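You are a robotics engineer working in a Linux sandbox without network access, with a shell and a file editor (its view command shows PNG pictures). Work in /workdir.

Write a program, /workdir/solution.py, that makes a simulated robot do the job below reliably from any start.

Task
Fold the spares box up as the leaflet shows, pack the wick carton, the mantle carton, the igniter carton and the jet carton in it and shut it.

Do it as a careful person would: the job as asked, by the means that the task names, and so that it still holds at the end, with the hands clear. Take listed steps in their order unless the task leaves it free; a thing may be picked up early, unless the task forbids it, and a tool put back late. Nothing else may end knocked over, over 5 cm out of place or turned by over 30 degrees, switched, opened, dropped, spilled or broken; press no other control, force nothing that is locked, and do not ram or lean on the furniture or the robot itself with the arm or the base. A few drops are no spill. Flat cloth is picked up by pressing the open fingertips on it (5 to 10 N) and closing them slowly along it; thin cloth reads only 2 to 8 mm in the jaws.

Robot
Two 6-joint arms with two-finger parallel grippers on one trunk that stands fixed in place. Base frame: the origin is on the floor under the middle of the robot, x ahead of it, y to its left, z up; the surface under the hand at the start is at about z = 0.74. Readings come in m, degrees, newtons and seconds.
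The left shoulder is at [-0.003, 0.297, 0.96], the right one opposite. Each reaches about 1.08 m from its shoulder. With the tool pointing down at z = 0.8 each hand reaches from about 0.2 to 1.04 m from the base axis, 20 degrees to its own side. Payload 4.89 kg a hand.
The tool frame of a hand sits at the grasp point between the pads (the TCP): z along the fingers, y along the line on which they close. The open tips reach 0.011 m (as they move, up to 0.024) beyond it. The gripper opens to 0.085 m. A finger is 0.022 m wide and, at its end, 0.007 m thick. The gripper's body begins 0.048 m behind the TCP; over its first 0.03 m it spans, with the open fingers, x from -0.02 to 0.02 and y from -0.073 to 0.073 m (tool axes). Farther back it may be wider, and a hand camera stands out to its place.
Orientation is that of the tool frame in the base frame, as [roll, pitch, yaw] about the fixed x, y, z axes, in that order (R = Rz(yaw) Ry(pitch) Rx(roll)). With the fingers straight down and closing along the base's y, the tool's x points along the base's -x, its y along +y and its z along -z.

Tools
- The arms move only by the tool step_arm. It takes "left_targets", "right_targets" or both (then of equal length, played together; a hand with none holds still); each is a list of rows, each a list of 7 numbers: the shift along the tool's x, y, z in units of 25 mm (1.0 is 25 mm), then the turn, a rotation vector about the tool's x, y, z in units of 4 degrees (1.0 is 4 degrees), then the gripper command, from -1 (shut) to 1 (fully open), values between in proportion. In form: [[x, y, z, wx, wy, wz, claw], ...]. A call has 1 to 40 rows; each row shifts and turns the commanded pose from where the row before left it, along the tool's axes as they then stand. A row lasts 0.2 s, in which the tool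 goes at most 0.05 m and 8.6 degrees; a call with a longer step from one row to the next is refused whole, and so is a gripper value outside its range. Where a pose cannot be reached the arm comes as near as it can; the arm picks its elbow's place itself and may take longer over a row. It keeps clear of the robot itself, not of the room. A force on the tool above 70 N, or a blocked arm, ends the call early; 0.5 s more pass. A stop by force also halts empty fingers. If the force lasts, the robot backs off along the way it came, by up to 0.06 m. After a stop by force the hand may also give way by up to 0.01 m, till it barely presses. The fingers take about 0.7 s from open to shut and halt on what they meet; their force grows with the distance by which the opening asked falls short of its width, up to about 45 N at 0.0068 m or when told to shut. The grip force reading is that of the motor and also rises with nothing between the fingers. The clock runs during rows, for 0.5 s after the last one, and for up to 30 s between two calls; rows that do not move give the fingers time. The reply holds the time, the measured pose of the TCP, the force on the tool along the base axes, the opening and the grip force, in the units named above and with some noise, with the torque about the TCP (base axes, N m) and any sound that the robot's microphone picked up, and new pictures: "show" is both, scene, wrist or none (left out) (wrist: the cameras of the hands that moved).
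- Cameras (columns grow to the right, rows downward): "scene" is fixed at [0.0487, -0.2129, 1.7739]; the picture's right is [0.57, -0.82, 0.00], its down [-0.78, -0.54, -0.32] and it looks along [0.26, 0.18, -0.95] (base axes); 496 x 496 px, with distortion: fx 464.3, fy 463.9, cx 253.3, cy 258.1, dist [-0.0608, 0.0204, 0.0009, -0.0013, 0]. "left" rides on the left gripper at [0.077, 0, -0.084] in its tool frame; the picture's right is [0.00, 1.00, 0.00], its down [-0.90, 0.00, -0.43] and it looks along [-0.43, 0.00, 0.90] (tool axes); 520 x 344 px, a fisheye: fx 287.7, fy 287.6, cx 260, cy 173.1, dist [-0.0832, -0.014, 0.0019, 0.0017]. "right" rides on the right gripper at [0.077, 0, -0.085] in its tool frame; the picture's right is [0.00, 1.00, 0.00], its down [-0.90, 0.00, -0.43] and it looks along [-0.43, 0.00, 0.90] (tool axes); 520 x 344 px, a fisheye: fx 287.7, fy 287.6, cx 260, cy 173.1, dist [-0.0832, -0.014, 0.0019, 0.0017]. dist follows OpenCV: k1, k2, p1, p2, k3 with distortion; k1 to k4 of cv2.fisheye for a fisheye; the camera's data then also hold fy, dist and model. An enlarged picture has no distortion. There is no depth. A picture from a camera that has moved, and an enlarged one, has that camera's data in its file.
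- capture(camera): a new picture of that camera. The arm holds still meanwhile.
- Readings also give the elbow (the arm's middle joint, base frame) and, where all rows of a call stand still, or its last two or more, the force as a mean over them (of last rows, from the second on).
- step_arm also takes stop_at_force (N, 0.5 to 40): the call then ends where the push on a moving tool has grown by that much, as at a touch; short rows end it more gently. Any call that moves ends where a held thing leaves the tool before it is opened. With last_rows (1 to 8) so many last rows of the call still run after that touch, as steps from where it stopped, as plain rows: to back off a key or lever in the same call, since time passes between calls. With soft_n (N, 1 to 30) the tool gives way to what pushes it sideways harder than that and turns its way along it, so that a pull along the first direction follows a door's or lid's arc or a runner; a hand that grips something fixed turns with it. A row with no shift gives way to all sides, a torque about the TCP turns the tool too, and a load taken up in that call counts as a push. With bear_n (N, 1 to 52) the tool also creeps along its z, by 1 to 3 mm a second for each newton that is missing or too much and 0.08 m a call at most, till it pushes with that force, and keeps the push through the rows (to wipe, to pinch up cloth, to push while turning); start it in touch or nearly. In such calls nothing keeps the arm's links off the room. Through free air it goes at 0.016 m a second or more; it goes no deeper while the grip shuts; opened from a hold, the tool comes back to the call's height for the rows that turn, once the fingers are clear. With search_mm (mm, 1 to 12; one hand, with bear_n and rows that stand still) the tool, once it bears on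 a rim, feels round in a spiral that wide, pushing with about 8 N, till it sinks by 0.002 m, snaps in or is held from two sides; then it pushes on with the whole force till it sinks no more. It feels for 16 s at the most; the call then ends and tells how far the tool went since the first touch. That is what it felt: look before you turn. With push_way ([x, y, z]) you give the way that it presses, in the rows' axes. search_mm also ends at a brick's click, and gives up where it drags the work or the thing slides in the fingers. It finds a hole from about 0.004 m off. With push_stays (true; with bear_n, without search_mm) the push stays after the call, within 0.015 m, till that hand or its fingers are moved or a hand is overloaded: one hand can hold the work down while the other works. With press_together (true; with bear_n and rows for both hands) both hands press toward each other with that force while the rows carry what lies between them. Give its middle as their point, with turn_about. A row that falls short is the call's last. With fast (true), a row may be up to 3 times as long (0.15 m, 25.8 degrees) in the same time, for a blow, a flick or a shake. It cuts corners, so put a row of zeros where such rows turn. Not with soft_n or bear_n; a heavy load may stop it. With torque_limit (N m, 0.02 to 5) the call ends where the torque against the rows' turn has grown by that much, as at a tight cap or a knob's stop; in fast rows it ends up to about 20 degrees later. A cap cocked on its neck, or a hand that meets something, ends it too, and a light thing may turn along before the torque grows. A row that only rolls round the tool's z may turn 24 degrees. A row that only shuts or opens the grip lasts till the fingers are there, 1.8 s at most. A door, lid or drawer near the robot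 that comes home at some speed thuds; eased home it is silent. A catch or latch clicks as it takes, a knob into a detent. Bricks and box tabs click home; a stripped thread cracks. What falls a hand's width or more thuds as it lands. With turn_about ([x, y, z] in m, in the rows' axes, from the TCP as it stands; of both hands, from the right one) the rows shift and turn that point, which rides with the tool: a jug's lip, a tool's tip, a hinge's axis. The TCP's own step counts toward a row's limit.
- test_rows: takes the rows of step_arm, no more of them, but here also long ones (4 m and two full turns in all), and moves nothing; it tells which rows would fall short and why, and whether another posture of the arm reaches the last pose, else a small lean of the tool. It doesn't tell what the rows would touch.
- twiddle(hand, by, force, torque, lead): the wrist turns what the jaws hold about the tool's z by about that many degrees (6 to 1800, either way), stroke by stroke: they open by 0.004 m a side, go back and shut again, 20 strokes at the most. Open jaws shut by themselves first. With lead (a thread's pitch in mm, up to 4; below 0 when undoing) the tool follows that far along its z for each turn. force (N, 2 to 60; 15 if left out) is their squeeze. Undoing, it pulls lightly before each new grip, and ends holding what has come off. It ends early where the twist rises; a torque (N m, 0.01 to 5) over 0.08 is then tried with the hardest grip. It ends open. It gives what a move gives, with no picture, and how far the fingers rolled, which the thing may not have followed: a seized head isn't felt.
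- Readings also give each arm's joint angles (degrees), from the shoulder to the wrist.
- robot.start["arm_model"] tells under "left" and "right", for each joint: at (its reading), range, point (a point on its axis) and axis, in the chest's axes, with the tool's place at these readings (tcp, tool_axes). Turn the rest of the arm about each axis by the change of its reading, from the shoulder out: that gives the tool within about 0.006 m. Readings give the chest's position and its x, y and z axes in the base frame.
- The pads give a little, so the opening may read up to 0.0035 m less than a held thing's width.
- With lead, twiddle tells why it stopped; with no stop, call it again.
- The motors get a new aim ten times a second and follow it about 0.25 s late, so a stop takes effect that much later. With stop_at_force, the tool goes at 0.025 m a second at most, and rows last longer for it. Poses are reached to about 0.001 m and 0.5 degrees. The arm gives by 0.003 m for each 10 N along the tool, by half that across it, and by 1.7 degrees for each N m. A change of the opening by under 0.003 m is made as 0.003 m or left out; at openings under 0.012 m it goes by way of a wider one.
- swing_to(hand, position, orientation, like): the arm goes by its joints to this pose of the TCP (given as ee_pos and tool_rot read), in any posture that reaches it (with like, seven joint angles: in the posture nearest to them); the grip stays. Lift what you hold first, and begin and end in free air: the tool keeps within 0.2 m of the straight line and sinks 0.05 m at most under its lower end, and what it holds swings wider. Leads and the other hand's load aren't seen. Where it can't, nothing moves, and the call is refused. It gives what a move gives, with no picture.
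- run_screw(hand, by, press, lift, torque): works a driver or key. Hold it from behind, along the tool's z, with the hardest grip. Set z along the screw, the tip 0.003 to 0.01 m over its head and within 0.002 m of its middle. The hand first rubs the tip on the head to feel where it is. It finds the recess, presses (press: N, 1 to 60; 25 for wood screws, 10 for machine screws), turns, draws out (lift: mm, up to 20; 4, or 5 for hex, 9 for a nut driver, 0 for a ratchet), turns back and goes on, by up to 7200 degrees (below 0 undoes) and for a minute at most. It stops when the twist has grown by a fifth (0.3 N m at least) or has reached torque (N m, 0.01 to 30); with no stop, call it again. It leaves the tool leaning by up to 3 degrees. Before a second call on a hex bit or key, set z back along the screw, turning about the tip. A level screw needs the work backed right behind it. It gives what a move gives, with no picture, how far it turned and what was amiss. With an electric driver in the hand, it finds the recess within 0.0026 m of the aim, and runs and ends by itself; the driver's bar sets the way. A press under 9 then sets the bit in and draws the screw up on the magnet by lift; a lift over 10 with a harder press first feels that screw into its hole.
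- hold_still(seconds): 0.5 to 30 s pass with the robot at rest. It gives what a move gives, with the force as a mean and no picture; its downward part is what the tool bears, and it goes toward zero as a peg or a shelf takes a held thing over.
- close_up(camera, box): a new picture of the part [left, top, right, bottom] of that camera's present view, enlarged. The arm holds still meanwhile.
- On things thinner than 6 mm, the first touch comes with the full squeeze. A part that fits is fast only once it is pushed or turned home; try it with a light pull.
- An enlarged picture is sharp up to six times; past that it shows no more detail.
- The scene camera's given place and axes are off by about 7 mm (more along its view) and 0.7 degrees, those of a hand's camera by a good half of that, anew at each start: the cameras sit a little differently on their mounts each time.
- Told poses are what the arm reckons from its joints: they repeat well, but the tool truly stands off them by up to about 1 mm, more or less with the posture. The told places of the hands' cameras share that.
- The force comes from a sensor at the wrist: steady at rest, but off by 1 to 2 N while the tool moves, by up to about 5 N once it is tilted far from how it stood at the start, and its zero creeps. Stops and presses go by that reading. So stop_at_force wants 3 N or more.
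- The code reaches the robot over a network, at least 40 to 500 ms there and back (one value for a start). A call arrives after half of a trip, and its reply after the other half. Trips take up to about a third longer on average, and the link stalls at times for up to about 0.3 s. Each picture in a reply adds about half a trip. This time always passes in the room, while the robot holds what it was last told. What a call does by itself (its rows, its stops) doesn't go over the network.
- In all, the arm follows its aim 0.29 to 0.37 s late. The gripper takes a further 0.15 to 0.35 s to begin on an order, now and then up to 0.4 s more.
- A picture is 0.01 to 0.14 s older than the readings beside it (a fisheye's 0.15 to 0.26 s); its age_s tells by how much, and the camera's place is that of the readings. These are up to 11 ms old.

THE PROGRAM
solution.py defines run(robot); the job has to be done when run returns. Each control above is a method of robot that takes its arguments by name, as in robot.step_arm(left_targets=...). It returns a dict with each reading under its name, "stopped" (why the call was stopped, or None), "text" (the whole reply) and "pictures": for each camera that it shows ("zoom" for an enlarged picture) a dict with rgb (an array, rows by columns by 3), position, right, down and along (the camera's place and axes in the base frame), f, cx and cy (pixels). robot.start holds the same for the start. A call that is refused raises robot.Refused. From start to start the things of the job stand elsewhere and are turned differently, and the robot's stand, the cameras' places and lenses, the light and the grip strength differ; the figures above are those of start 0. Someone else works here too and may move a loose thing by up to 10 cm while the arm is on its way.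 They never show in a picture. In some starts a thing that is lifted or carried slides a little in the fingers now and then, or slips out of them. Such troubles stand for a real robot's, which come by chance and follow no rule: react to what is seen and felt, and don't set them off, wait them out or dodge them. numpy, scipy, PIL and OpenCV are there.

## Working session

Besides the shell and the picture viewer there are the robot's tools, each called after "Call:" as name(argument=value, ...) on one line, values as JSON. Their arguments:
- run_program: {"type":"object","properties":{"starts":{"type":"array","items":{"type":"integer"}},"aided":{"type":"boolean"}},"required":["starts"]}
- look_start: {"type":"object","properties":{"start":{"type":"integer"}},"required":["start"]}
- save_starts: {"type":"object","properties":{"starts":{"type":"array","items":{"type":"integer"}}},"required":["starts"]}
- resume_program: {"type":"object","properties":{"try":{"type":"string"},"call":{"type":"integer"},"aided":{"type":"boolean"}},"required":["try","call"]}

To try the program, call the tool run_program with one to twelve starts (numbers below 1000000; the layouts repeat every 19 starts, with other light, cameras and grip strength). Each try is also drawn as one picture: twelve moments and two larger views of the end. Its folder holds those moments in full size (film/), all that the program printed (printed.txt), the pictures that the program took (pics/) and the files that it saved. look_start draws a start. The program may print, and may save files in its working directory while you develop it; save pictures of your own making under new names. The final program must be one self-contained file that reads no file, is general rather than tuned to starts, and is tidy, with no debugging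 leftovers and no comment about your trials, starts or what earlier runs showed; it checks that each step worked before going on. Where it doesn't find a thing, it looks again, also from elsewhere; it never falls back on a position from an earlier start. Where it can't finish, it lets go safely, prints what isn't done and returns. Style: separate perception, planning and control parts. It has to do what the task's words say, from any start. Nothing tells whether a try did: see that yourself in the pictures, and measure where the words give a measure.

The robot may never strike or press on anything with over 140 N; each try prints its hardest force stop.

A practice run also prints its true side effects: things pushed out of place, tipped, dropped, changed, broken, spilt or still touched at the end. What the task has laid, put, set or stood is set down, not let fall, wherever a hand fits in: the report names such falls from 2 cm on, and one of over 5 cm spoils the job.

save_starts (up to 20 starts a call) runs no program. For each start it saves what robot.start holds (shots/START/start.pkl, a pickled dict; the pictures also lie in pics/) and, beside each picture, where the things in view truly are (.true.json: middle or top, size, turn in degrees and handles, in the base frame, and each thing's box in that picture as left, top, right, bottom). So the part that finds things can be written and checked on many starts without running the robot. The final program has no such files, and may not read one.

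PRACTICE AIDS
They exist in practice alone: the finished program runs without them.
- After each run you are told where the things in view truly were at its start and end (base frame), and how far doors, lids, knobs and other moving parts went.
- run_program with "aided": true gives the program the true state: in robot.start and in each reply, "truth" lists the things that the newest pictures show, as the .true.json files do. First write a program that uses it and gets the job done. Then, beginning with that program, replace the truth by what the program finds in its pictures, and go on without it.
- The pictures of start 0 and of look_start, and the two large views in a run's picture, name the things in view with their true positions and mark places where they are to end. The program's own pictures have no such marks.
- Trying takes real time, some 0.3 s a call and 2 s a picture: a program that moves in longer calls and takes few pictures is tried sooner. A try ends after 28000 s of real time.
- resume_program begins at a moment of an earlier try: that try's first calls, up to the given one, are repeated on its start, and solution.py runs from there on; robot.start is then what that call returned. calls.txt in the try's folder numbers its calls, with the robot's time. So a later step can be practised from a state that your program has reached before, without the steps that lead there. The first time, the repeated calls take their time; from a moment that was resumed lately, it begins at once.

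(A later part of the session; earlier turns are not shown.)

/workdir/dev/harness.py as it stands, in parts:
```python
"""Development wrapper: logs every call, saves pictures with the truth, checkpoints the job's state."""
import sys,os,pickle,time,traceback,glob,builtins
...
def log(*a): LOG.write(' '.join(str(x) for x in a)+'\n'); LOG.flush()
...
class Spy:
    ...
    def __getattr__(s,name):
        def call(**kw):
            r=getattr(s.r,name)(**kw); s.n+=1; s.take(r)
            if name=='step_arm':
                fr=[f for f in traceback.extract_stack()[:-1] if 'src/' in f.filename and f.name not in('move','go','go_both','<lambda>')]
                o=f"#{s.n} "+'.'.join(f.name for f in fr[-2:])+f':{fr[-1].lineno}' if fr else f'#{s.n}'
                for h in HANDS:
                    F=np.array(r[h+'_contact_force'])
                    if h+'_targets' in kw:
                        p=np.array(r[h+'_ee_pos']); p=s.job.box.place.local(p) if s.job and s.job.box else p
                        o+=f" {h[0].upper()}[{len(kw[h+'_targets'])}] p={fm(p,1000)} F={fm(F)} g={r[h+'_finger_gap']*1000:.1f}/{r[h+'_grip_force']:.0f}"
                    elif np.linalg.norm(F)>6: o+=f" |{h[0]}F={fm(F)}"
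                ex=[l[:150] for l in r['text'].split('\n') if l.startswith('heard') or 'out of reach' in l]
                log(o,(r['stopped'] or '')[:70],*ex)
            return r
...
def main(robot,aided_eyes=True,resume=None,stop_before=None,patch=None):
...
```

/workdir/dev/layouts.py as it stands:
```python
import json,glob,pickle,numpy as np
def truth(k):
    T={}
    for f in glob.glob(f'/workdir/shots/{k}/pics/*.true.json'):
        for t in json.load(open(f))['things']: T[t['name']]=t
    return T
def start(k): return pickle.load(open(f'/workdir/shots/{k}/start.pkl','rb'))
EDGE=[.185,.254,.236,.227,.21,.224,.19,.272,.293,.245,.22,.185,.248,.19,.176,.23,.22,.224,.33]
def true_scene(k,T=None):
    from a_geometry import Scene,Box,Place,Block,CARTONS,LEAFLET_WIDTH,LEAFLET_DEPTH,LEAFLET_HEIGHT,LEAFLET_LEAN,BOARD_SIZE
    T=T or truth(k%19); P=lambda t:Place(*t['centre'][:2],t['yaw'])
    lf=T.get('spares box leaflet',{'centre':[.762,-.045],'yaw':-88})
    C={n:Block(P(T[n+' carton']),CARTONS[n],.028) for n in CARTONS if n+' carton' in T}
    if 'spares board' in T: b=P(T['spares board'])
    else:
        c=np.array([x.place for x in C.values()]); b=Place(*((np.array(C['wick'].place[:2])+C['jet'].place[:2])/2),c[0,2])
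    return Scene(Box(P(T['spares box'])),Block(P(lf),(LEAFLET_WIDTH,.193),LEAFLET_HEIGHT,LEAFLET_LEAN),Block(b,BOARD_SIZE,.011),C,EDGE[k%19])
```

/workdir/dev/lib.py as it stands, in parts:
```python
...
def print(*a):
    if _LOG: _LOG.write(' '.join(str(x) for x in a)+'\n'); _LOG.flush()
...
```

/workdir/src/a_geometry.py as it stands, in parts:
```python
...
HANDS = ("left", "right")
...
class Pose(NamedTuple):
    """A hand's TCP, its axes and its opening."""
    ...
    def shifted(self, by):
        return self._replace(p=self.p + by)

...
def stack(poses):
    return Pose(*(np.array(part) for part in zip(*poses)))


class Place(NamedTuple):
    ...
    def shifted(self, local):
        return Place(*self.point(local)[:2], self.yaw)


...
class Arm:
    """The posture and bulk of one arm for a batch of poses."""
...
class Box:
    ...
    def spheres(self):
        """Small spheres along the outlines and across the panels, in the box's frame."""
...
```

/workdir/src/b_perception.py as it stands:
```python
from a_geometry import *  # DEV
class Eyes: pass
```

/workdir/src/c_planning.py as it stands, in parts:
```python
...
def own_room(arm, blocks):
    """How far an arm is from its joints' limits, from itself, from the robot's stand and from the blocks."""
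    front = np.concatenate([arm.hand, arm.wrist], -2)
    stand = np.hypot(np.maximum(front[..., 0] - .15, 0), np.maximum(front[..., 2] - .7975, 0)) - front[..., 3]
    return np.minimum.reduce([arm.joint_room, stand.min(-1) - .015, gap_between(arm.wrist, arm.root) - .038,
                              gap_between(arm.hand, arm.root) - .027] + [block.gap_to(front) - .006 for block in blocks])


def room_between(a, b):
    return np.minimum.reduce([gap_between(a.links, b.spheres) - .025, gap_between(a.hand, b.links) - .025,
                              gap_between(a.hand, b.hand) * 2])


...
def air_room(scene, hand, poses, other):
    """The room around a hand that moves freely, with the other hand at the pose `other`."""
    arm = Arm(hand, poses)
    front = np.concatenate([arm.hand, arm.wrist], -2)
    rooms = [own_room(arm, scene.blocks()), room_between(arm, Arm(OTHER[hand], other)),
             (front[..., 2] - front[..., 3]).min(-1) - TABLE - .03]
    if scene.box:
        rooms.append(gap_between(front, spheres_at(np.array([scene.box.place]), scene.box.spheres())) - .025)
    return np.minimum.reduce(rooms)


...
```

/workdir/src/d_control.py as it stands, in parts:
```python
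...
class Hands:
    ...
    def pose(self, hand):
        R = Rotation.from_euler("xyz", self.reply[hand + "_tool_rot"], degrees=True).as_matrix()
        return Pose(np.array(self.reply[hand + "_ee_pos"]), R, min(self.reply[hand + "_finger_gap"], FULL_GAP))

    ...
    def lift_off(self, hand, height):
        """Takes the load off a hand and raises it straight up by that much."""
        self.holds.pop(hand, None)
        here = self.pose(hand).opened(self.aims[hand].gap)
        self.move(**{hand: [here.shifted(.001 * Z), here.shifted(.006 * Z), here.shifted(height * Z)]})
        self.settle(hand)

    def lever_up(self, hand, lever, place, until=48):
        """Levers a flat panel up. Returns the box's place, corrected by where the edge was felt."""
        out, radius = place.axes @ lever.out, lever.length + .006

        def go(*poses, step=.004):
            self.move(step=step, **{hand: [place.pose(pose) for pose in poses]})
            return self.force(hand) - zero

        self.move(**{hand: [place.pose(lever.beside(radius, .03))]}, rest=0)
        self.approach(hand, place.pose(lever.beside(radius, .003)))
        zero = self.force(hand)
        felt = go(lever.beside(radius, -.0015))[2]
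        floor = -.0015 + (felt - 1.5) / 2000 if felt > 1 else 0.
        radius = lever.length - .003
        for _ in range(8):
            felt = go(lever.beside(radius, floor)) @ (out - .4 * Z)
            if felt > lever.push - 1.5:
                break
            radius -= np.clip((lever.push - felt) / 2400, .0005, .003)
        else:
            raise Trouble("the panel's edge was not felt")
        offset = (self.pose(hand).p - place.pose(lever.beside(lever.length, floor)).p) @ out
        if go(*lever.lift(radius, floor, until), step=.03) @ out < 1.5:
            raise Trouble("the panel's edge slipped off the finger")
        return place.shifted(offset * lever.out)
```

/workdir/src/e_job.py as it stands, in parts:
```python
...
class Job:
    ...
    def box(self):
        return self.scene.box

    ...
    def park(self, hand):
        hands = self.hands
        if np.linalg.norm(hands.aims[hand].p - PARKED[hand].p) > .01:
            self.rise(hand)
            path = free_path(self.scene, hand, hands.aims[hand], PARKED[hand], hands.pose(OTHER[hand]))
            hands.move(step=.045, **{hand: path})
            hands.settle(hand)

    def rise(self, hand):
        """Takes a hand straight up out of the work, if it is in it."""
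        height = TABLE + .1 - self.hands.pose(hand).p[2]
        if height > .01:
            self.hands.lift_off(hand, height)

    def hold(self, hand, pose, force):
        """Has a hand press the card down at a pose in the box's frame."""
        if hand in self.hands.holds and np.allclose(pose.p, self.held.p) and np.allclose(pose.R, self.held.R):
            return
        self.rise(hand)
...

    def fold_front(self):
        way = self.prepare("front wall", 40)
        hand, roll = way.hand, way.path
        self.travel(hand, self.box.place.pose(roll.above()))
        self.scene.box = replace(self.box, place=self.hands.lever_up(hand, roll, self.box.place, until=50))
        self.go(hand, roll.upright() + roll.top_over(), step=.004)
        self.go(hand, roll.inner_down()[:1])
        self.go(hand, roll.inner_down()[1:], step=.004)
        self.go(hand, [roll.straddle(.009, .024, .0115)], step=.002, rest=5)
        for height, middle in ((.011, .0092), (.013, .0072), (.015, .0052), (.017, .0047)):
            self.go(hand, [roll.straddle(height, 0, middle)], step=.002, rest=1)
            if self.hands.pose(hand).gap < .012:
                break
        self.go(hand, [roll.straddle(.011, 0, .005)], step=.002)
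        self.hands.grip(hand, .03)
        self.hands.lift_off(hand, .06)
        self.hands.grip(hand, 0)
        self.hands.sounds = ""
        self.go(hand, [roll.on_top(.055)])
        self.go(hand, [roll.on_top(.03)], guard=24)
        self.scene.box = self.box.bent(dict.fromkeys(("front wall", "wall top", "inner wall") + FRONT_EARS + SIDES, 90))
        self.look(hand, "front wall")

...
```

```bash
    def view(s,hand,picture,poses): record(s.spy,hand,picture,poses)
    def survey(s,scene,views):
        k=int(os.getcwd().split('start')[-1]) if 'start' in os.getcwd() else None
        T=s.spy.T; c=np.array(T['spares box']['centre'][:2]); k=min(range(19),key=lambda k:np.linalg.norm(np.array(layouts.truth(k)['spares box']['centre'][:2])-c))
        scene.__dict__.update(layouts.true_scene(k,{**layouts.truth(k),**T}).__dict__); scene.box=true_box(s.spy,scene.box)
    def calibrate(s,views,box): return true_box(s.spy,box)
    def fit_box(s,view,box,panels):
        b=true_box(s.spy,box); log('     TRUE',show(b),'moved',fm(box.place.local(b.place.origin)[:2],1000),'' if all(any(NAMES.get(n[11:],n[11:])==p for n in s.spy.fresh) for p in panels) else 'STALE'); return b
    def find_carton(s,view,name): t=s.spy.T[name+' carton']; return Place(*t['centre'][:2],t['yaw'])
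def timed(mod,name):
    f=getattr(mod,name)
    def g(*a,**k):
        t=time.time(); r=f(*a,**k); dt=time.time()-t
        if name=='choose_place': log('   PLACE',a[1][0],fm(r[0][:2],1000),round(r[0][2],1),'room',round(r[1]*1000),f'{dt:.0f}s')
        elif name=='best_way': log('   WAY',[w is r[0] for w in a[0]].index(True),'room',round(r[1]*1000))
        elif dt>1: log('   slow',name,round(dt,1))
        return r
    setattr(mod,name,g)
for n in('choose_place','best_way','free_path'): timed(e_job,n)
def main(robot,aided_eyes=True,resume=None,stop_before=None,patch=None):
    spy=Spy(robot); job=Job(spy); spy.job=job; t0=time.time(); skip=None
    if resume:
        st=pickle.load(open(glob.glob('/workdir/runs/'+resume[0]+'*/state_%d.pkl'%resume[1])[0],'rb')); skip=st['step']; spy.n+=resume[1]; spy.T.update(st['T'])
        job.__dict__.update(st['job']); job.hands.aims=st['aims']; job.hands.holds=st['holds']
    if aided_eyes: job.eyes=TruthEyes(spy)
    if patch: patch(job,spy)
    try:
        for name,step in job.steps():
            if skip and name!=skip: continue
            skip=None; spy.step=name
            if stop_before and stop_before in name: break
            log(f'=== {name} (call {spy.n}, clock {spy.clock:.0f}, real {time.time()-t0:.0f})')
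            pickle.dump(dict(step=name,T=spy.T,aims=job.hands.aims,holds=job.hands.holds,job={k:v for k,v in job.__dict__.items() if k not in('hands','eyes') or k=='eyes' and not aided_eyes}),open(f'state_{spy.n}.pkl','wb'))
            step()
    except Exception as e:
        log(traceback.format_exc()); print('FAILED',spy.step,repr(e))
    log(f'=== end (call {spy.n}, clock {spy.clock:.0f}, real {time.time()-t0:.0f})')
E
cat > /workdir/solution.py <<'E'
import sys; sys.path.insert(0,'/workdir/dev')
import harness
def run(robot): harness.main(robot)
E
cat > /tmp/a.py <<'E'
import sys,time; sys.path.insert(0,'/workdir/dev')
from detail import *
from layouts import *
for h in HANDS:
    for az in(100,180,300): print(h,az,to_coordinates(h,Pose(vec(.5,.1,.9),aim(az,30,20),0.)))
tray=dict.fromkeys(SIDES+FRONT_EARS+BACK_EARS+('front wall','wall top','inner wall'),90)
for k in (1,6,11,14):
    sc=true_scene(k); t=time.time()
    for steps,st,H in((['left side',*BACK_EARS,*FRONT_EARS,'front wall'],{'right side':90},['right side']),(['lid panels'],tray,SIDES),(['shut'],{'back wall':32},SIDES)):
        sc.box=sc.box.bent(st); p,r=choose_place(sc,steps,H); sc.box=replace(sc.box,place=p); print(k,steps[0],[round(float(x),3) for x in p],round(r*1000),round(time.time()-t))
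E
python3 /tmp/a.py
```

```text
left 100 [  0.   0.   1. -10.  17. 100.]
left 180 [  0.   0.   1. -10.  17. 180.]
left 300 [  0.   0.   1. -10.  17. 300.]
right 100 [  0.   0.   1. -10.  17. 100.]
right 180 [  0.   0.   1. -10.  17. 180.]
right 300 [  0.   0.   1. -10.  17. 300.]
1 left side [0.447, 0.157, 4.719] 31 5
1 lid panels [0.469, 0.167, -8.57] 25 10
1 shut [0.454, 0.168, 0.975] 25 12
6 left side [0.417, 0.131, 4.66] 18 5
6 lid panels [0.41, 0.146, -20.217] 19 9
6 shut [0.386, 0.122, -7.734] 25 10
11 left side [0.441, 0.243, -10.718] 3 4
11 lid panels [0.444, 0.236, -10.128] 15 8
11 shut [0.354, 0.177, 5.849] 25 9
14 left side [0.49, 0.418, -15.396] 7 5
14 lid panels [0.439, 0.215, -12.185] 17 9
14 shut [0.443, 0.327, 28.171] 30 10
```

Call:
run_program(starts=[1], aided=true)

```text
start 1: the program ran to its end; ended at 28 s after 11 calls; force stops 0; side effects: none; picture: runs/040_start1/film.png
truly, at the start (base frame, m): spares box middle [0.446, 0.158, 0.741], turned 5.0 degrees; wick carton middle [0.553, -0.18, 0.759], turned -86.0 degrees; spares box inside top [0.446, 0.16, 0.743], turned 5.0 degrees; mantle carton middle [0.486, -0.184, 0.759], turned -86.0 degrees; igniter carton middle [0.414, -0.189, 0.759], turned -86.0 degrees; jet carton middle [0.346, -0.194, 0.759], turned -86.0 degrees; spares box right back ear middle [0.548, 0.283, 0.741], turned to 0.0 degrees (shut 90.0, open 0.0); spares box right side middle [0.558, 0.167, 0.741], turned to 0.0 degrees (shut 90.0, open 0.0); spares box back wall middle [0.437, 0.275, 0.741], turned to -0.0 degrees (shut 90.0, open 0.0); spares box right lid wing middle [0.53, 0.397, 0.741], turned to 0.0 degrees (shut 90.0, open 0.0); spares box right front ear middle [0.567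, 0.049, 0.741], turned to 0.0 degrees (shut 90.0, open 0.0); spares box lid middle [0.428, 0.386, 0.741], turned to 0.0 degrees (shut 90.0, open 0.0); spares box front wall middle [0.455, 0.041, 0.741], turned to -0.0 degrees (shut 90.0, open 0.0); spares box wall top middle [0.457, 0.018, 0.741], turned to 0.0 degrees (shut 90.0, open 0.0); spares box left back ear middle [0.326, 0.265, 0.741], turned to 0.0 degrees (shut 90.0, open 0.0); spares box left side middle [0.335, 0.149, 0.741], turned to 0.0 degrees (shut 90.0, open 0.0)
truly, at the end (base frame, m): spares box middle [0.446, 0.158, 0.741], turned 5.0 degrees; wick carton middle [0.553, -0.18, 0.759], turned -86.0 degrees; spares box inside top [0.446, 0.16, 0.743], turned 5.0 degrees; mantle carton middle [0.486, -0.184, 0.759], turned -86.0 degrees; igniter carton middle [0.414, -0.189, 0.759], turned -86.0 degrees; jet carton middle [0.346, -0.194, 0.759], turned -86.0 degrees; spares box back wall middle [0.437, 0.275, 0.741], turned to -0.0 degrees (shut 90.0, open 0.0); spares board middle [0.448, -0.187, 0.745], turned -86.0 degrees; spares box right back ear middle [0.548, 0.283, 0.741], turned to 0.0 degrees (shut 90.0, open 0.0); spares box right side middle [0.558, 0.167, 0.741], turned to 0.0 degrees (shut 90.0, open 0.0); spares box left back ear middle [0.326, 0.265, 0.741], turned to 0.0 degrees (shut 90.0, open 0.0); spares box left side middle [0.335, 0.149, 0.741], turned to 0.0 degrees (shut 90.0, open 0.0); spares box lid middle [0.428, 0.386, 0.741], turned to 0.0 degrees (shut 90.0, open 0.0); spares box front wall middle [0.455, 0.041, 0.741], turned to -0.0 degrees (shut 90.0, open 0.0); spares box right lid wing middle [0.53, 0.397, 0.741], turned to 0.0 degrees (shut 90.0, open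 0.0); spares box right front ear middle [0.567, 0.049, 0.741], turned to 0.0 degrees (shut 90.0, open 0.0)
truly, parts that move: spares box right back ear turns from 90 (shut) to 0 (open) degrees: 0 at the start, 0 to 0 on the way, 0 at the end; spares box right side turns from 90 (shut) to 0 (open) degrees: 0 at the start, 0 to 0 on the way, 0 at the end; spares box back wall turns from 90 (shut) to 0 (open) degrees: -0 at the start, -0 to -0 on the way, -0 at the end; spares box right lid wing turns from 90 (shut) to 0 (open) degrees: 0 at the start, 0 to 0 on the way, 0 at the end; spares box right front ear turns from 90 (shut) to 0 (open) degrees: 0 at the start, 0 to 0 on the way, 0 at the end; spares box lid turns from 90 (shut) to 0 (open) degrees: 0 at the start, 0 to 0 on the way, 0 at the end; spares box front wall turns from 90 (shut) to 0 (open) degrees: -0 at the start, -0 to -0 on the way, -0 at the end; spares box wall top turns from 90 (shut) to 0 (open) degrees: 0 at the start, 0 to 0 on the way, 0 at the end
FAILED find the things ValueError('setting an array element with a sequence. The requested array has an inhomogeneous shape after 1 dimensions. The detected shape was (4,) + inhomogeneous part.')
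```

```bash
cd /workdir; python3 - <<'E'
s=open('src/c_planning.py').read()
s=s.replace("scene.box.spheres())) - .025)","scene.box.spheres())[0]) - .025)")
open('src/c_planning.py','w').write(s)
E
cat > dev/dry.py <<'E'
"""Kinematic dry run of the job (no physics): finds planning failures and plain bugs."""
import sys,os,time,traceback; os.makedirs('/tmp/dry%d'%os.getpid(),exist_ok=True); os.chdir('/tmp/dry%d'%os.getpid())
sys.path[:0]=['/workdir/dev']
import harness; from harness import *
class Mock:
    class Refused(Exception): pass
    def __init__(s,k):
        s.start=layouts.start(k); s.clock=0; s.worst=(1,''); s.calls=0
        s.P={h:Pose(np.array(s.start[h+'_ee_pos']),Rotation.from_euler('xyz',s.start[h+'_tool_rot'],degrees=True).as_matrix(),.085) for h in HANDS}
    def frames(s):
        f=sys._getframe(); o={}
        while f: o.setdefault(f.f_code.co_name,f.f_locals); f=f.f_back
        return o
    def reply(s,stopped=None):
        r={'text':'heard: click, click','stopped':stopped,'clock':s.clock}; fr=s.frames(); s.calls+=1
        for h,p in s.P.items():
            F=np.zeros(3); gap=p.gap
            if 'press' in fr and fr['press']['hand']==h: F[2]=max(0,(fr['press']['pose'].p-p.p)[2])*3000
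            if 'lever_up' in fr and fr['lever_up']['hand']==h and 'go' in fr and 'floor' in fr['lever_up']: F=fr['lever_up']['out']*14
            if gap==0 and 'slide' in fr: gap=.003
            if gap==0 and ('fold_front' in fr or 'shut' in fr or 'pinch_home' in fr): gap=.0095
            r.update({h+'_ee_pos':p.p,h+'_tool_rot':Rotation.from_matrix(p.R).as_euler('xyz',degrees=True),h+'_finger_gap':gap,h+'_contact_force':F,h+'_grip_force':15})
        return r
    def hold_still(s,seconds): s.clock+=seconds; return s.reply()
    def capture(s,camera): return {**s.reply(),'pictures':{camera:None}}
    def step_arm(s,stop_at_force=None,**kw):
        n={len(v) for v in kw.values()}; assert len(n)==1 and 0<max(n)<=40; L={h:[] for h in HANDS}
        for i in range(max(n)):
            for h in HANDS:
                if h+'_targets' in kw:
                    q=np.array(kw[h+'_targets'][i]); p=s.P[h]; assert np.linalg.norm(q[:3])<=2 and np.linalg.norm(q[3:6])*4<=8.6 and abs(q[6])<=1,q
                    s.P[h]=Pose(p.p+p.R@q[:3]*.025,p.R@Rotation.from_rotvec(np.radians(q[3:6]*4)).as_matrix(),round((q[6]+1)/2*.085,5))
                L[h].append(s.P[h])
        A=[Arm(h,stack(L[h])) for h in HANDS]; sc=s.frames().get('main',{})['job'].scene; bl=[b for b in (sc.leaflet,) if b]
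        for tag,v in (('between',room_between(*A).min()),*[(h,own_room(a,bl).min()) for h,a in zip(HANDS,A)]):
            if v<s.worst[0]: s.worst=(round(float(v),4),tag,[f'{f.name}:{f.lineno}' for f in traceback.extract_stack() if 'e_job' in f.filename][:3])
        s.clock+=.2*max(n)+.7
        return s.reply('touch' if stop_at_force and stop_at_force>10 else None)
class DryEyes(harness.TruthEyes):
    def view(s,*a): pass
    def survey(s,scene,views): scene.__dict__.update(layouts.true_scene(K).__dict__); s.sc=layouts.true_scene(K)
    def calibrate(s,views,box): harness.log('calib views',len(views)); return box
    def fit_box(s,view,box,panels): return box
    def find_carton(s,view,name): return s.sc.cartons[name].place
harness.TruthEyes=DryEyes
for K in map(int,sys.argv[1:]):
    harness.LOG=open(f'/tmp/dry_{K}.txt','w'); m=Mock(K); t=time.time(); harness.main(m)
    print(K,'calls',m.calls,'clock',round(m.clock),'cpu',round(time.time()-t),m.worst,'slides',open(f'/tmp/dry_{K}.txt').read().count('PLACE'),flush=True)
E
export OMP_NUM_THREADS=1 OPENBLAS_NUM_THREADS=1; python3 dev/dry.py 1; tail -12 /tmp/dry_1.txt
```

```text
1 calls 292 clock 740 cpu 9 (-0.0016, 'between', ['fold_lid_panels:205', 'let_go:65', 'rise:52']) slides 2
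#280 shut:278 R[7] p=(-125.3,-15.3,167.2) F=(0.0,0.0,0.0) g=9.5/15  heard: click, click
#281 shut:282 L[17] p=(58.8,-18.6,183.4) F=(0.0,0.0,0.0) g=72.0/15 R[17] p=(-96.3,-15.3,167.2) F=(0.0,0.0,0.0) g=9.5/15  heard: click, click
#282 shut:282 L[17] p=(58.8,-52.6,137.3) F=(0.0,0.0,0.0) g=72.0/15 R[17] p=(-96.3,-47.0,122.7) F=(0.0,0.0,0.0) g=9.5/15  heard: click, click
#283 shut:282 L[10] p=(87.8,-52.6,137.3) F=(0.0,0.0,0.0) g=72.0/15 R[10] p=(-125.3,-47.0,122.7) F=(0.0,0.0,0.0) g=9.5/15  heard: click, click
#284 shut:284 R[5] p=(-163.3,-47.0,172.7) F=(0.0,0.0,0.0) g=9.5/15  heard: click, click
#285 shut.park:45 R[24] p=(16.0,-588.4,320.0) F=(0.0,0.0,0.0) g=9.5/15  heard: click, click
#286 shut:286 L[12] p=(87.8,-59.1,14.3) F=(0.0,0.0,0.0) g=72.0/15 touch heard: click, click
#288 shut.lift_off:118 L[7] p=(87.8,-59.1,94.3) F=(0.0,0.0,0.0) g=72.0/15  heard: click, click
#289 look.park:45 L[18] p=(71.7,330.8,320.0) F=(0.0,0.0,0.0) g=9.5/15  heard: click, click
#290 view.travel:37 R[26] p=(20.3,0.3,254.9) F=(0.0,0.0,0.0) g=85.0/15  heard: click, click
#292 steps.park:45 R[26] p=(16.0,-588.4,320.0) F=(0.0,0.0,0.0) g=0.0/15  heard: click, click
=== end (call 292, clock 740, real 9)
```

```bash
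cd /workdir; python3 - <<'E'
s=open('src/e_job.py').read()
s=s.replace('''        """Takes a hand straight up out of the work, if it is in it."""
        height = TABLE + .1 - self.hands.pose(hand).p[2]
        if height > .01:
            self.hands.lift_off(hand, height)
''','''        """Takes a hand straight up out of the work, if it is in it."""
        here, other = self.hands.pose(hand), OTHER[hand]
        height = TABLE + .1 - here.p[2]
        if height > .01:
            room = room_between(Arm(hand, here.shifted(height * Z)), Arm(other, self.hands.pose(other)))
            if room < ENOUGH_ROOM and self.hands.pose(other).p[2] > TABLE + .09:
                self.park(other)
            self.hands.lift_off(hand, height)
''')
open('src/e_job.py','w').write(s)
E
export OMP_NUM_THREADS=1 OPENBLAS_NUM_THREADS=1; (python3 dev/dry.py 0 1 2 3 4 5 6 7 8 9 > /tmp/o1 2>&1 &  python3 dev/dry.py 10 11 12 13 14 15 16 17 18 > /tmp/o2 2>&1; wait); cat /tmp/o1 /tmp/o2 | cut -c1-220; grep -h "calib views" /tmp/dry_*.txt | sort | uniq -c
```

```text
0 calls 304 clock 779 cpu 11 (0.012, 'between', ['<lambda>:303', 'fold_side:169', 'crease:163']) slides 2
1 calls 294 clock 758 cpu 9 (0.0124, 'between', ['<lambda>:303', 'fold_side:169', 'crease:163']) slides 2
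2 calls 282 clock 736 cpu 4 (0.0124, 'between', ['<lambda>:303', 'fold_side:169', 'crease:163']) slides 1
3 calls 315 clock 804 cpu 10 (0.0045, 'right', ['<lambda>:303', 'fold_side:169', 'crease:162']) slides 3
4 calls 315 clock 812 cpu 12 (0.0018, 'left', ['<lambda>:303', 'fold_ear:179', 'go:26']) slides 3
5 calls 310 clock 813 cpu 14 (0.0134, 'right', ['shut:265', 'make_room:124', 'slide:141']) slides 3
6 calls 301 clock 786 cpu 14 (0.012, 'between', ['<lambda>:303', 'fold_side:169', 'crease:163']) slides 3
7 calls 290 clock 741 cpu 7 (0.0115, 'between', ['shut:281', 'travel:37']) slides 1
8 calls 317 clock 815 cpu 11 (0.0172, 'between', ['fold_lid_panels:228', 'look:86', 'view:75']) slides 3
9 calls 312 clock 806 cpu 11 (0.0083, 'between', ['<lambda>:303', 'fold_side:168', 'prepare:152']) slides 3
10 calls 308 clock 778 cpu 16 (0.0085, 'right', ['shut:265', 'make_room:124', 'slide:131']) slides 3
11 calls 317 clock 788 cpu 16 (0.0084, 'left', ['survey:103', 'view:75', 'travel:37']) slides 5
12 calls 282 clock 718 cpu 4 (0.016, 'between', ['fold_lid_panels:228', 'look:86', 'view:75']) slides 1
13 calls 292 clock 750 cpu 10 (0.0103, 'left', ['fold_lid_panels:226', 'crease:162']) slides 2
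14 calls 319 clock 816 cpu 17 (0.0079, 'right', ['fold_lid_panels:210', 'make_room:124', 'slide:140']) slides 5
15 calls 303 clock 782 cpu 9 (0.0104, 'between', ['fold_lid_panels:226', 'crease:162']) slides 2
16 calls 313 clock 792 cpu 14 (0.012, 'between', ['<lambda>:303', 'fold_side:169', 'crease:163']) slides 3
17 calls 294 clock 745 cpu 8 (0.0089, 'between', ['shut:281', 'travel:37']) slides 1
18 calls 299 clock 743 cpu 7 (0.0092, 'right', ['<lambda>:303', 'fold_ear:183', 'look:86']) slides 2
      1 calib views 1
      6 calib views 2
      7 calib views 3
     24 calib views 4
```

Call:
run_program(starts=[1], aided=true)

```text
start 1: the program ran to its end; ended at 937 s after 302 calls; force stops 0; side effects: none; picture: runs/041_start1/film.png
truly, at the start (base frame, m): spares box middle [0.446, 0.158, 0.741], turned 5.0 degrees; wick carton middle [0.553, -0.18, 0.759], turned -86.0 degrees; spares box inside top [0.446, 0.16, 0.743], turned 5.0 degrees; mantle carton middle [0.486, -0.184, 0.759], turned -86.0 degrees; igniter carton middle [0.414, -0.189, 0.759], turned -86.0 degrees; jet carton middle [0.346, -0.194, 0.759], turned -86.0 degrees; spares box right back ear middle [0.548, 0.283, 0.741], turned to 0.0 degrees (shut 90.0, open 0.0); spares box right side middle [0.558, 0.167, 0.741], turned to 0.0 degrees (shut 90.0, open 0.0); spares box back wall middle [0.437, 0.275, 0.741], turned to -0.0 degrees (shut 90.0, open 0.0); spares box right lid wing middle [0.53, 0.397, 0.741], turned to 0.0 degrees (shut 90.0, open 0.0); spares box right front ear middle [0.567, 0.049, 0.741], turned to 0.0 degrees (shut 90.0, open 0.0); spares box lid middle [0.428, 0.386, 0.741], turned to 0.0 degrees (shut 90.0, open 0.0); spares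 box front wall middle [0.455, 0.041, 0.741], turned to -0.0 degrees (shut 90.0, open 0.0); spares box wall top middle [0.457, 0.018, 0.741], turned to 0.0 degrees (shut 90.0, open 0.0); spares box left back ear middle [0.326, 0.265, 0.741], turned to 0.0 degrees (shut 90.0, open 0.0); spares box left side middle [0.335, 0.149, 0.741], turned to 0.0 degrees (shut 90.0, open 0.0)
truly, at the end (base frame, m): spares box middle [0.434, 0.204, 0.741], turned 3.0 degrees; spares box inside top [0.434, 0.206, 0.743], turned 3.0 degrees; spares box right back ear middle [0.498, 0.301, 0.762], turned to 89.9 degrees (shut 90.0, open 0.0); spares box back wall middle [0.429, 0.301, 0.762], turned to 90.5 degrees (shut 90.0, open 0.0); spares board middle [0.448, -0.187, 0.745], turned -86.0 degrees; spares box left back ear middle [0.361, 0.294, 0.762], turned to 89.9 degrees (shut 90.0, open 0.0); spares box lid middle [0.434, 0.209, 0.783], turned to 89.0 degrees (shut 90.0, open 0.0); spares box right lid wing middle [0.522, 0.21, 0.767], turned to 87.1 degrees (shut 90.0, open 0.0); spares box right side middle [0.526, 0.209, 0.762], turned to 89.2 degrees (shut 90.0, open 0.0)
truly, parts that move: spares box right back ear turns from 90 (shut) to 0 (open) degrees: 0 at the start, -70.5 to 143.9 on the way, 89.9 at the end; spares box right side turns from 90 (shut) to 0 (open) degrees: 0 at the start, 0 to 158 on the way, 89.2 at the end; spares box back wall turns from 90 (shut) to 0 (open) degrees: -0 at the start, -0 to 90.5 on the way, 90.5 at the end; spares box right lid wing turns from 90 (shut) to 0 (open) degrees: 0 at the start, 0 to 97.9 on the way, 87.1 at the end; spares box right front ear turns from 90 (shut) to 0 (open) degrees: 0 at the start, -70.5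 to 144.7 on the way, 89.5 at the end; spares box lid turns from 90 (shut) to 0 (open) degrees: 0 at the start, -1.5 to 89 on the way, 89 at the end; spares box front wall turns from 90 (shut) to 0 (open) degrees: -0 at the start, -0 to 90.7 on the way, 89.3 at the end; spares box wall top turns from 90 (shut) to 0 (open) degrees: 0 at the start, 0 to 97.8 on the way, 91.6 at the end
```

```bash
cd /workdir; d=$(ls -d runs/* | tail -1); grep -v "^#" $d/log.txt | cut -c1-170
```

```text
=== find the things (call 1, clock 1, real 0)
=== fold the left side (call 28, clock 0, real 61)
   WAY 0 room 43
     TRUE (0.4464,0.1582,4.5)  moved (0.0,0.1) 
     TRUE (0.4484,0.1585,4.5) LS=94 LF=-41 LB=-41 moved (0.5,0.1) 
=== fold the right side (call 49, clock 0, real 142)
   WAY 0 room 19
     TRUE (0.4464,0.1581,4.4) RS=93 LS=94 RF=-35 LF=-41 RB=-38 LB=-41 moved (0.2,-0.2) STALE
=== fold the left back ear (call 62, clock 0, real 204)
   WAY 0 room 30
     TRUE (0.4466,0.1584,4.3) RS=93 LS=94 RF=-38 LF=-41 RB=-38 LB=-41 moved (0.3,0.2) 
     TRUE (0.4472,0.1582,4.0) RS=93 LS=88 RF=-38 LF=-41 RB=-38 LB=83 moved (0.6,-0.2) 
=== fold the right back ear (call 80, clock 0, real 276)
   WAY 0 room 58
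     TRUE (0.4472,0.1585,4.0) RS=88 LS=88 RF=-38 LF=-41 RB=84 LB=83 moved (0.0,0.3) 
=== fold the left front ear (call 87, clock 0, real 306)
   WAY 0 room 74
     TRUE (0.4474,0.1581,4.0) RS=88 LS=88 RF=-38 LF=-41 RB=84 LB=83 moved (0.1,-0.4) 
     TRUE (0.4474,0.1581,3.9) RS=88 LS=88 RF=-38 LF=84 RB=84 LB=83 moved (0.1,0.1) 
=== fold the right front ear (call 104, clock 0, real 372)
   WAY 0 room 49
     TRUE (0.4474,0.1582,4.0) RS=88 LS=88 RF=84 LF=84 RB=84 LB=83 moved (-0.1,0.1) 
=== fold the front wall (call 111, clock 0, real 408)
   WAY 0 room 50
     TRUE (0.4475,0.1591,3.7) RS=90 LS=90 RF=90 LF=90 RB=84 LB=83 FW=89 WT=94 IW=85 moved (0.2,-0.3) 
=== fold the back wall, the wings and the flap (call 134, clock 0, real 521)
   PLACE lid panels (469.7,163.7) -8.4 room 25 5s
   WAY 0 room 46
     TRUE (0.4475,0.1593,3.7) RS=90 LS=90 RF=90 LF=90 RB=84 LB=83 FW=89 WT=94 IW=85 moved (0.0,0.2) 
     TRUE (0.4702,0.1634,-8.4) RS=90 LS=90 RF=90 LF=90 RB=84 LB=83 FW=89 WT=94 IW=85 moved (0.6,-0.3) 
   WAY 0 room 25
     TRUE (0.4703,0.1635,-8.4) RS=90 LS=90 RF=90 LF=90 RB=84 LB=83 FW=89 WT=94 IW=85 moved (0.1,0.2) 
     TRUE (0.4713,0.1646,-8.2) RS=90 LS=90 RF=90 LF=90 RB=84 LB=84 FW=89 WT=94 IW=85 BW=30 moved (0.8,1.2) 
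     TRUE (0.4713,0.1646,-8.2) RS=90 LS=90 RF=90 LF=90 RB=84 LB=84 FW=89 WT=94 IW=85 BW=30 moved (-0.0,0.0) 
     TRUE (0.4703,0.1647,-9.1) RS=90 LS=90 RF=90 LF=90 RB=84 LB=84 FW=89 WT=94 IW=85 BW=30 LW=52 moved (-2.4,-0.1) 
     TRUE (0.4716,0.1649,-8.5) RS=90 LS=90 RF=90 LF=90 RB=84 LB=84 FW=89 WT=94 IW=85 BW=30 LW=52 RW=52 moved (3.2,0.4) 
     TRUE (0.4704,0.1650,-8.9) RS=90 LS=90 RF=90 LF=90 RB=84 LB=84 FW=89 WT=94 IW=85 BW=30 FL=102 LW=52 RW=52 moved (-1.2,0.6) 
     TRUE (0.4705,0.1639,-8.8) RS=90 LS=90 RF=90 LF=90 RB=83 LB=83 FW=89 WT=94 IW=85 BW=28 LID=-1 FL=101 LW=52 RW=52 moved (0.3,-1.0) 
=== pack the igniter carton (call 225, clock 0, real 912)
=== pack the wick carton (call 235, clock 726, real 944)
=== pack the mantle carton (call 245, clock 755, real 973)
=== pack the jet carton (call 255, clock 783, real 1002)
=== shut the lid (call 265, clock 811, real 1027)
   PLACE shut (438.8,171.4) -0.5 room 26 1s
   WAY 0 room 46
     TRUE (0.4708,0.1639,-8.8) RS=90 LS=90 RF=90 LF=90 RB=83 LB=83 FW=89 WT=94 IW=85 BW=29 LID=-2 FL=101 LW=52 RW=52 moved (0.2,0.0) 
     TRUE (0.4395,0.1711,-0.7) RS=90 LS=89 RF=90 LF=90 RB=83 LB=83 FW=89 WT=94 IW=85 BW=29 LID=-2 FL=101 LW=52 RW=52 moved (0.7,-0.3) 
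     TRUE (0.4395,0.1711,-0.7) RS=90 LS=89 RF=90 LF=90 RB=83 LB=83 FW=89 WT=94 IW=85 BW=29 LID=-2 FL=101 LW=52 RW=52 moved (0.0,0.0) 
     TRUE (0.4342,0.2042,2.8) RS=89 LS=89 RF=90 LF=90 RB=83 LB=83 FW=89 WT=92 IW=87 BW=90 LID=89 FL=101 LW=87 RW=87 moved (-5.7,33.1) 
=== end (call 302, clock 937, real 1210)
```

```bash
cd /workdir; ls; wc -l src/*.py dev/*.py; ls runs | tail -5
```

```text
dev
pics
runs
shots
solution.py
src
start0
v
  313 src/a_geometry.py
    2 src/b_perception.py
  509 src/c_planning.py
  145 src/d_control.py
  319 src/e_job.py
   35 dev/cam.py
   17 dev/chk.py
   33 dev/close_k.py
   35 dev/close_k2.py
   19 dev/detail.py
   48 dev/dry.py
   88 dev/harness.py
   41 dev/kin.py
   17 dev/layouts.py
  243 dev/lib.py
   16 dev/mont.py
 1880 total
037_start1
038_start1
039_start1
040_start1
041_start1
```

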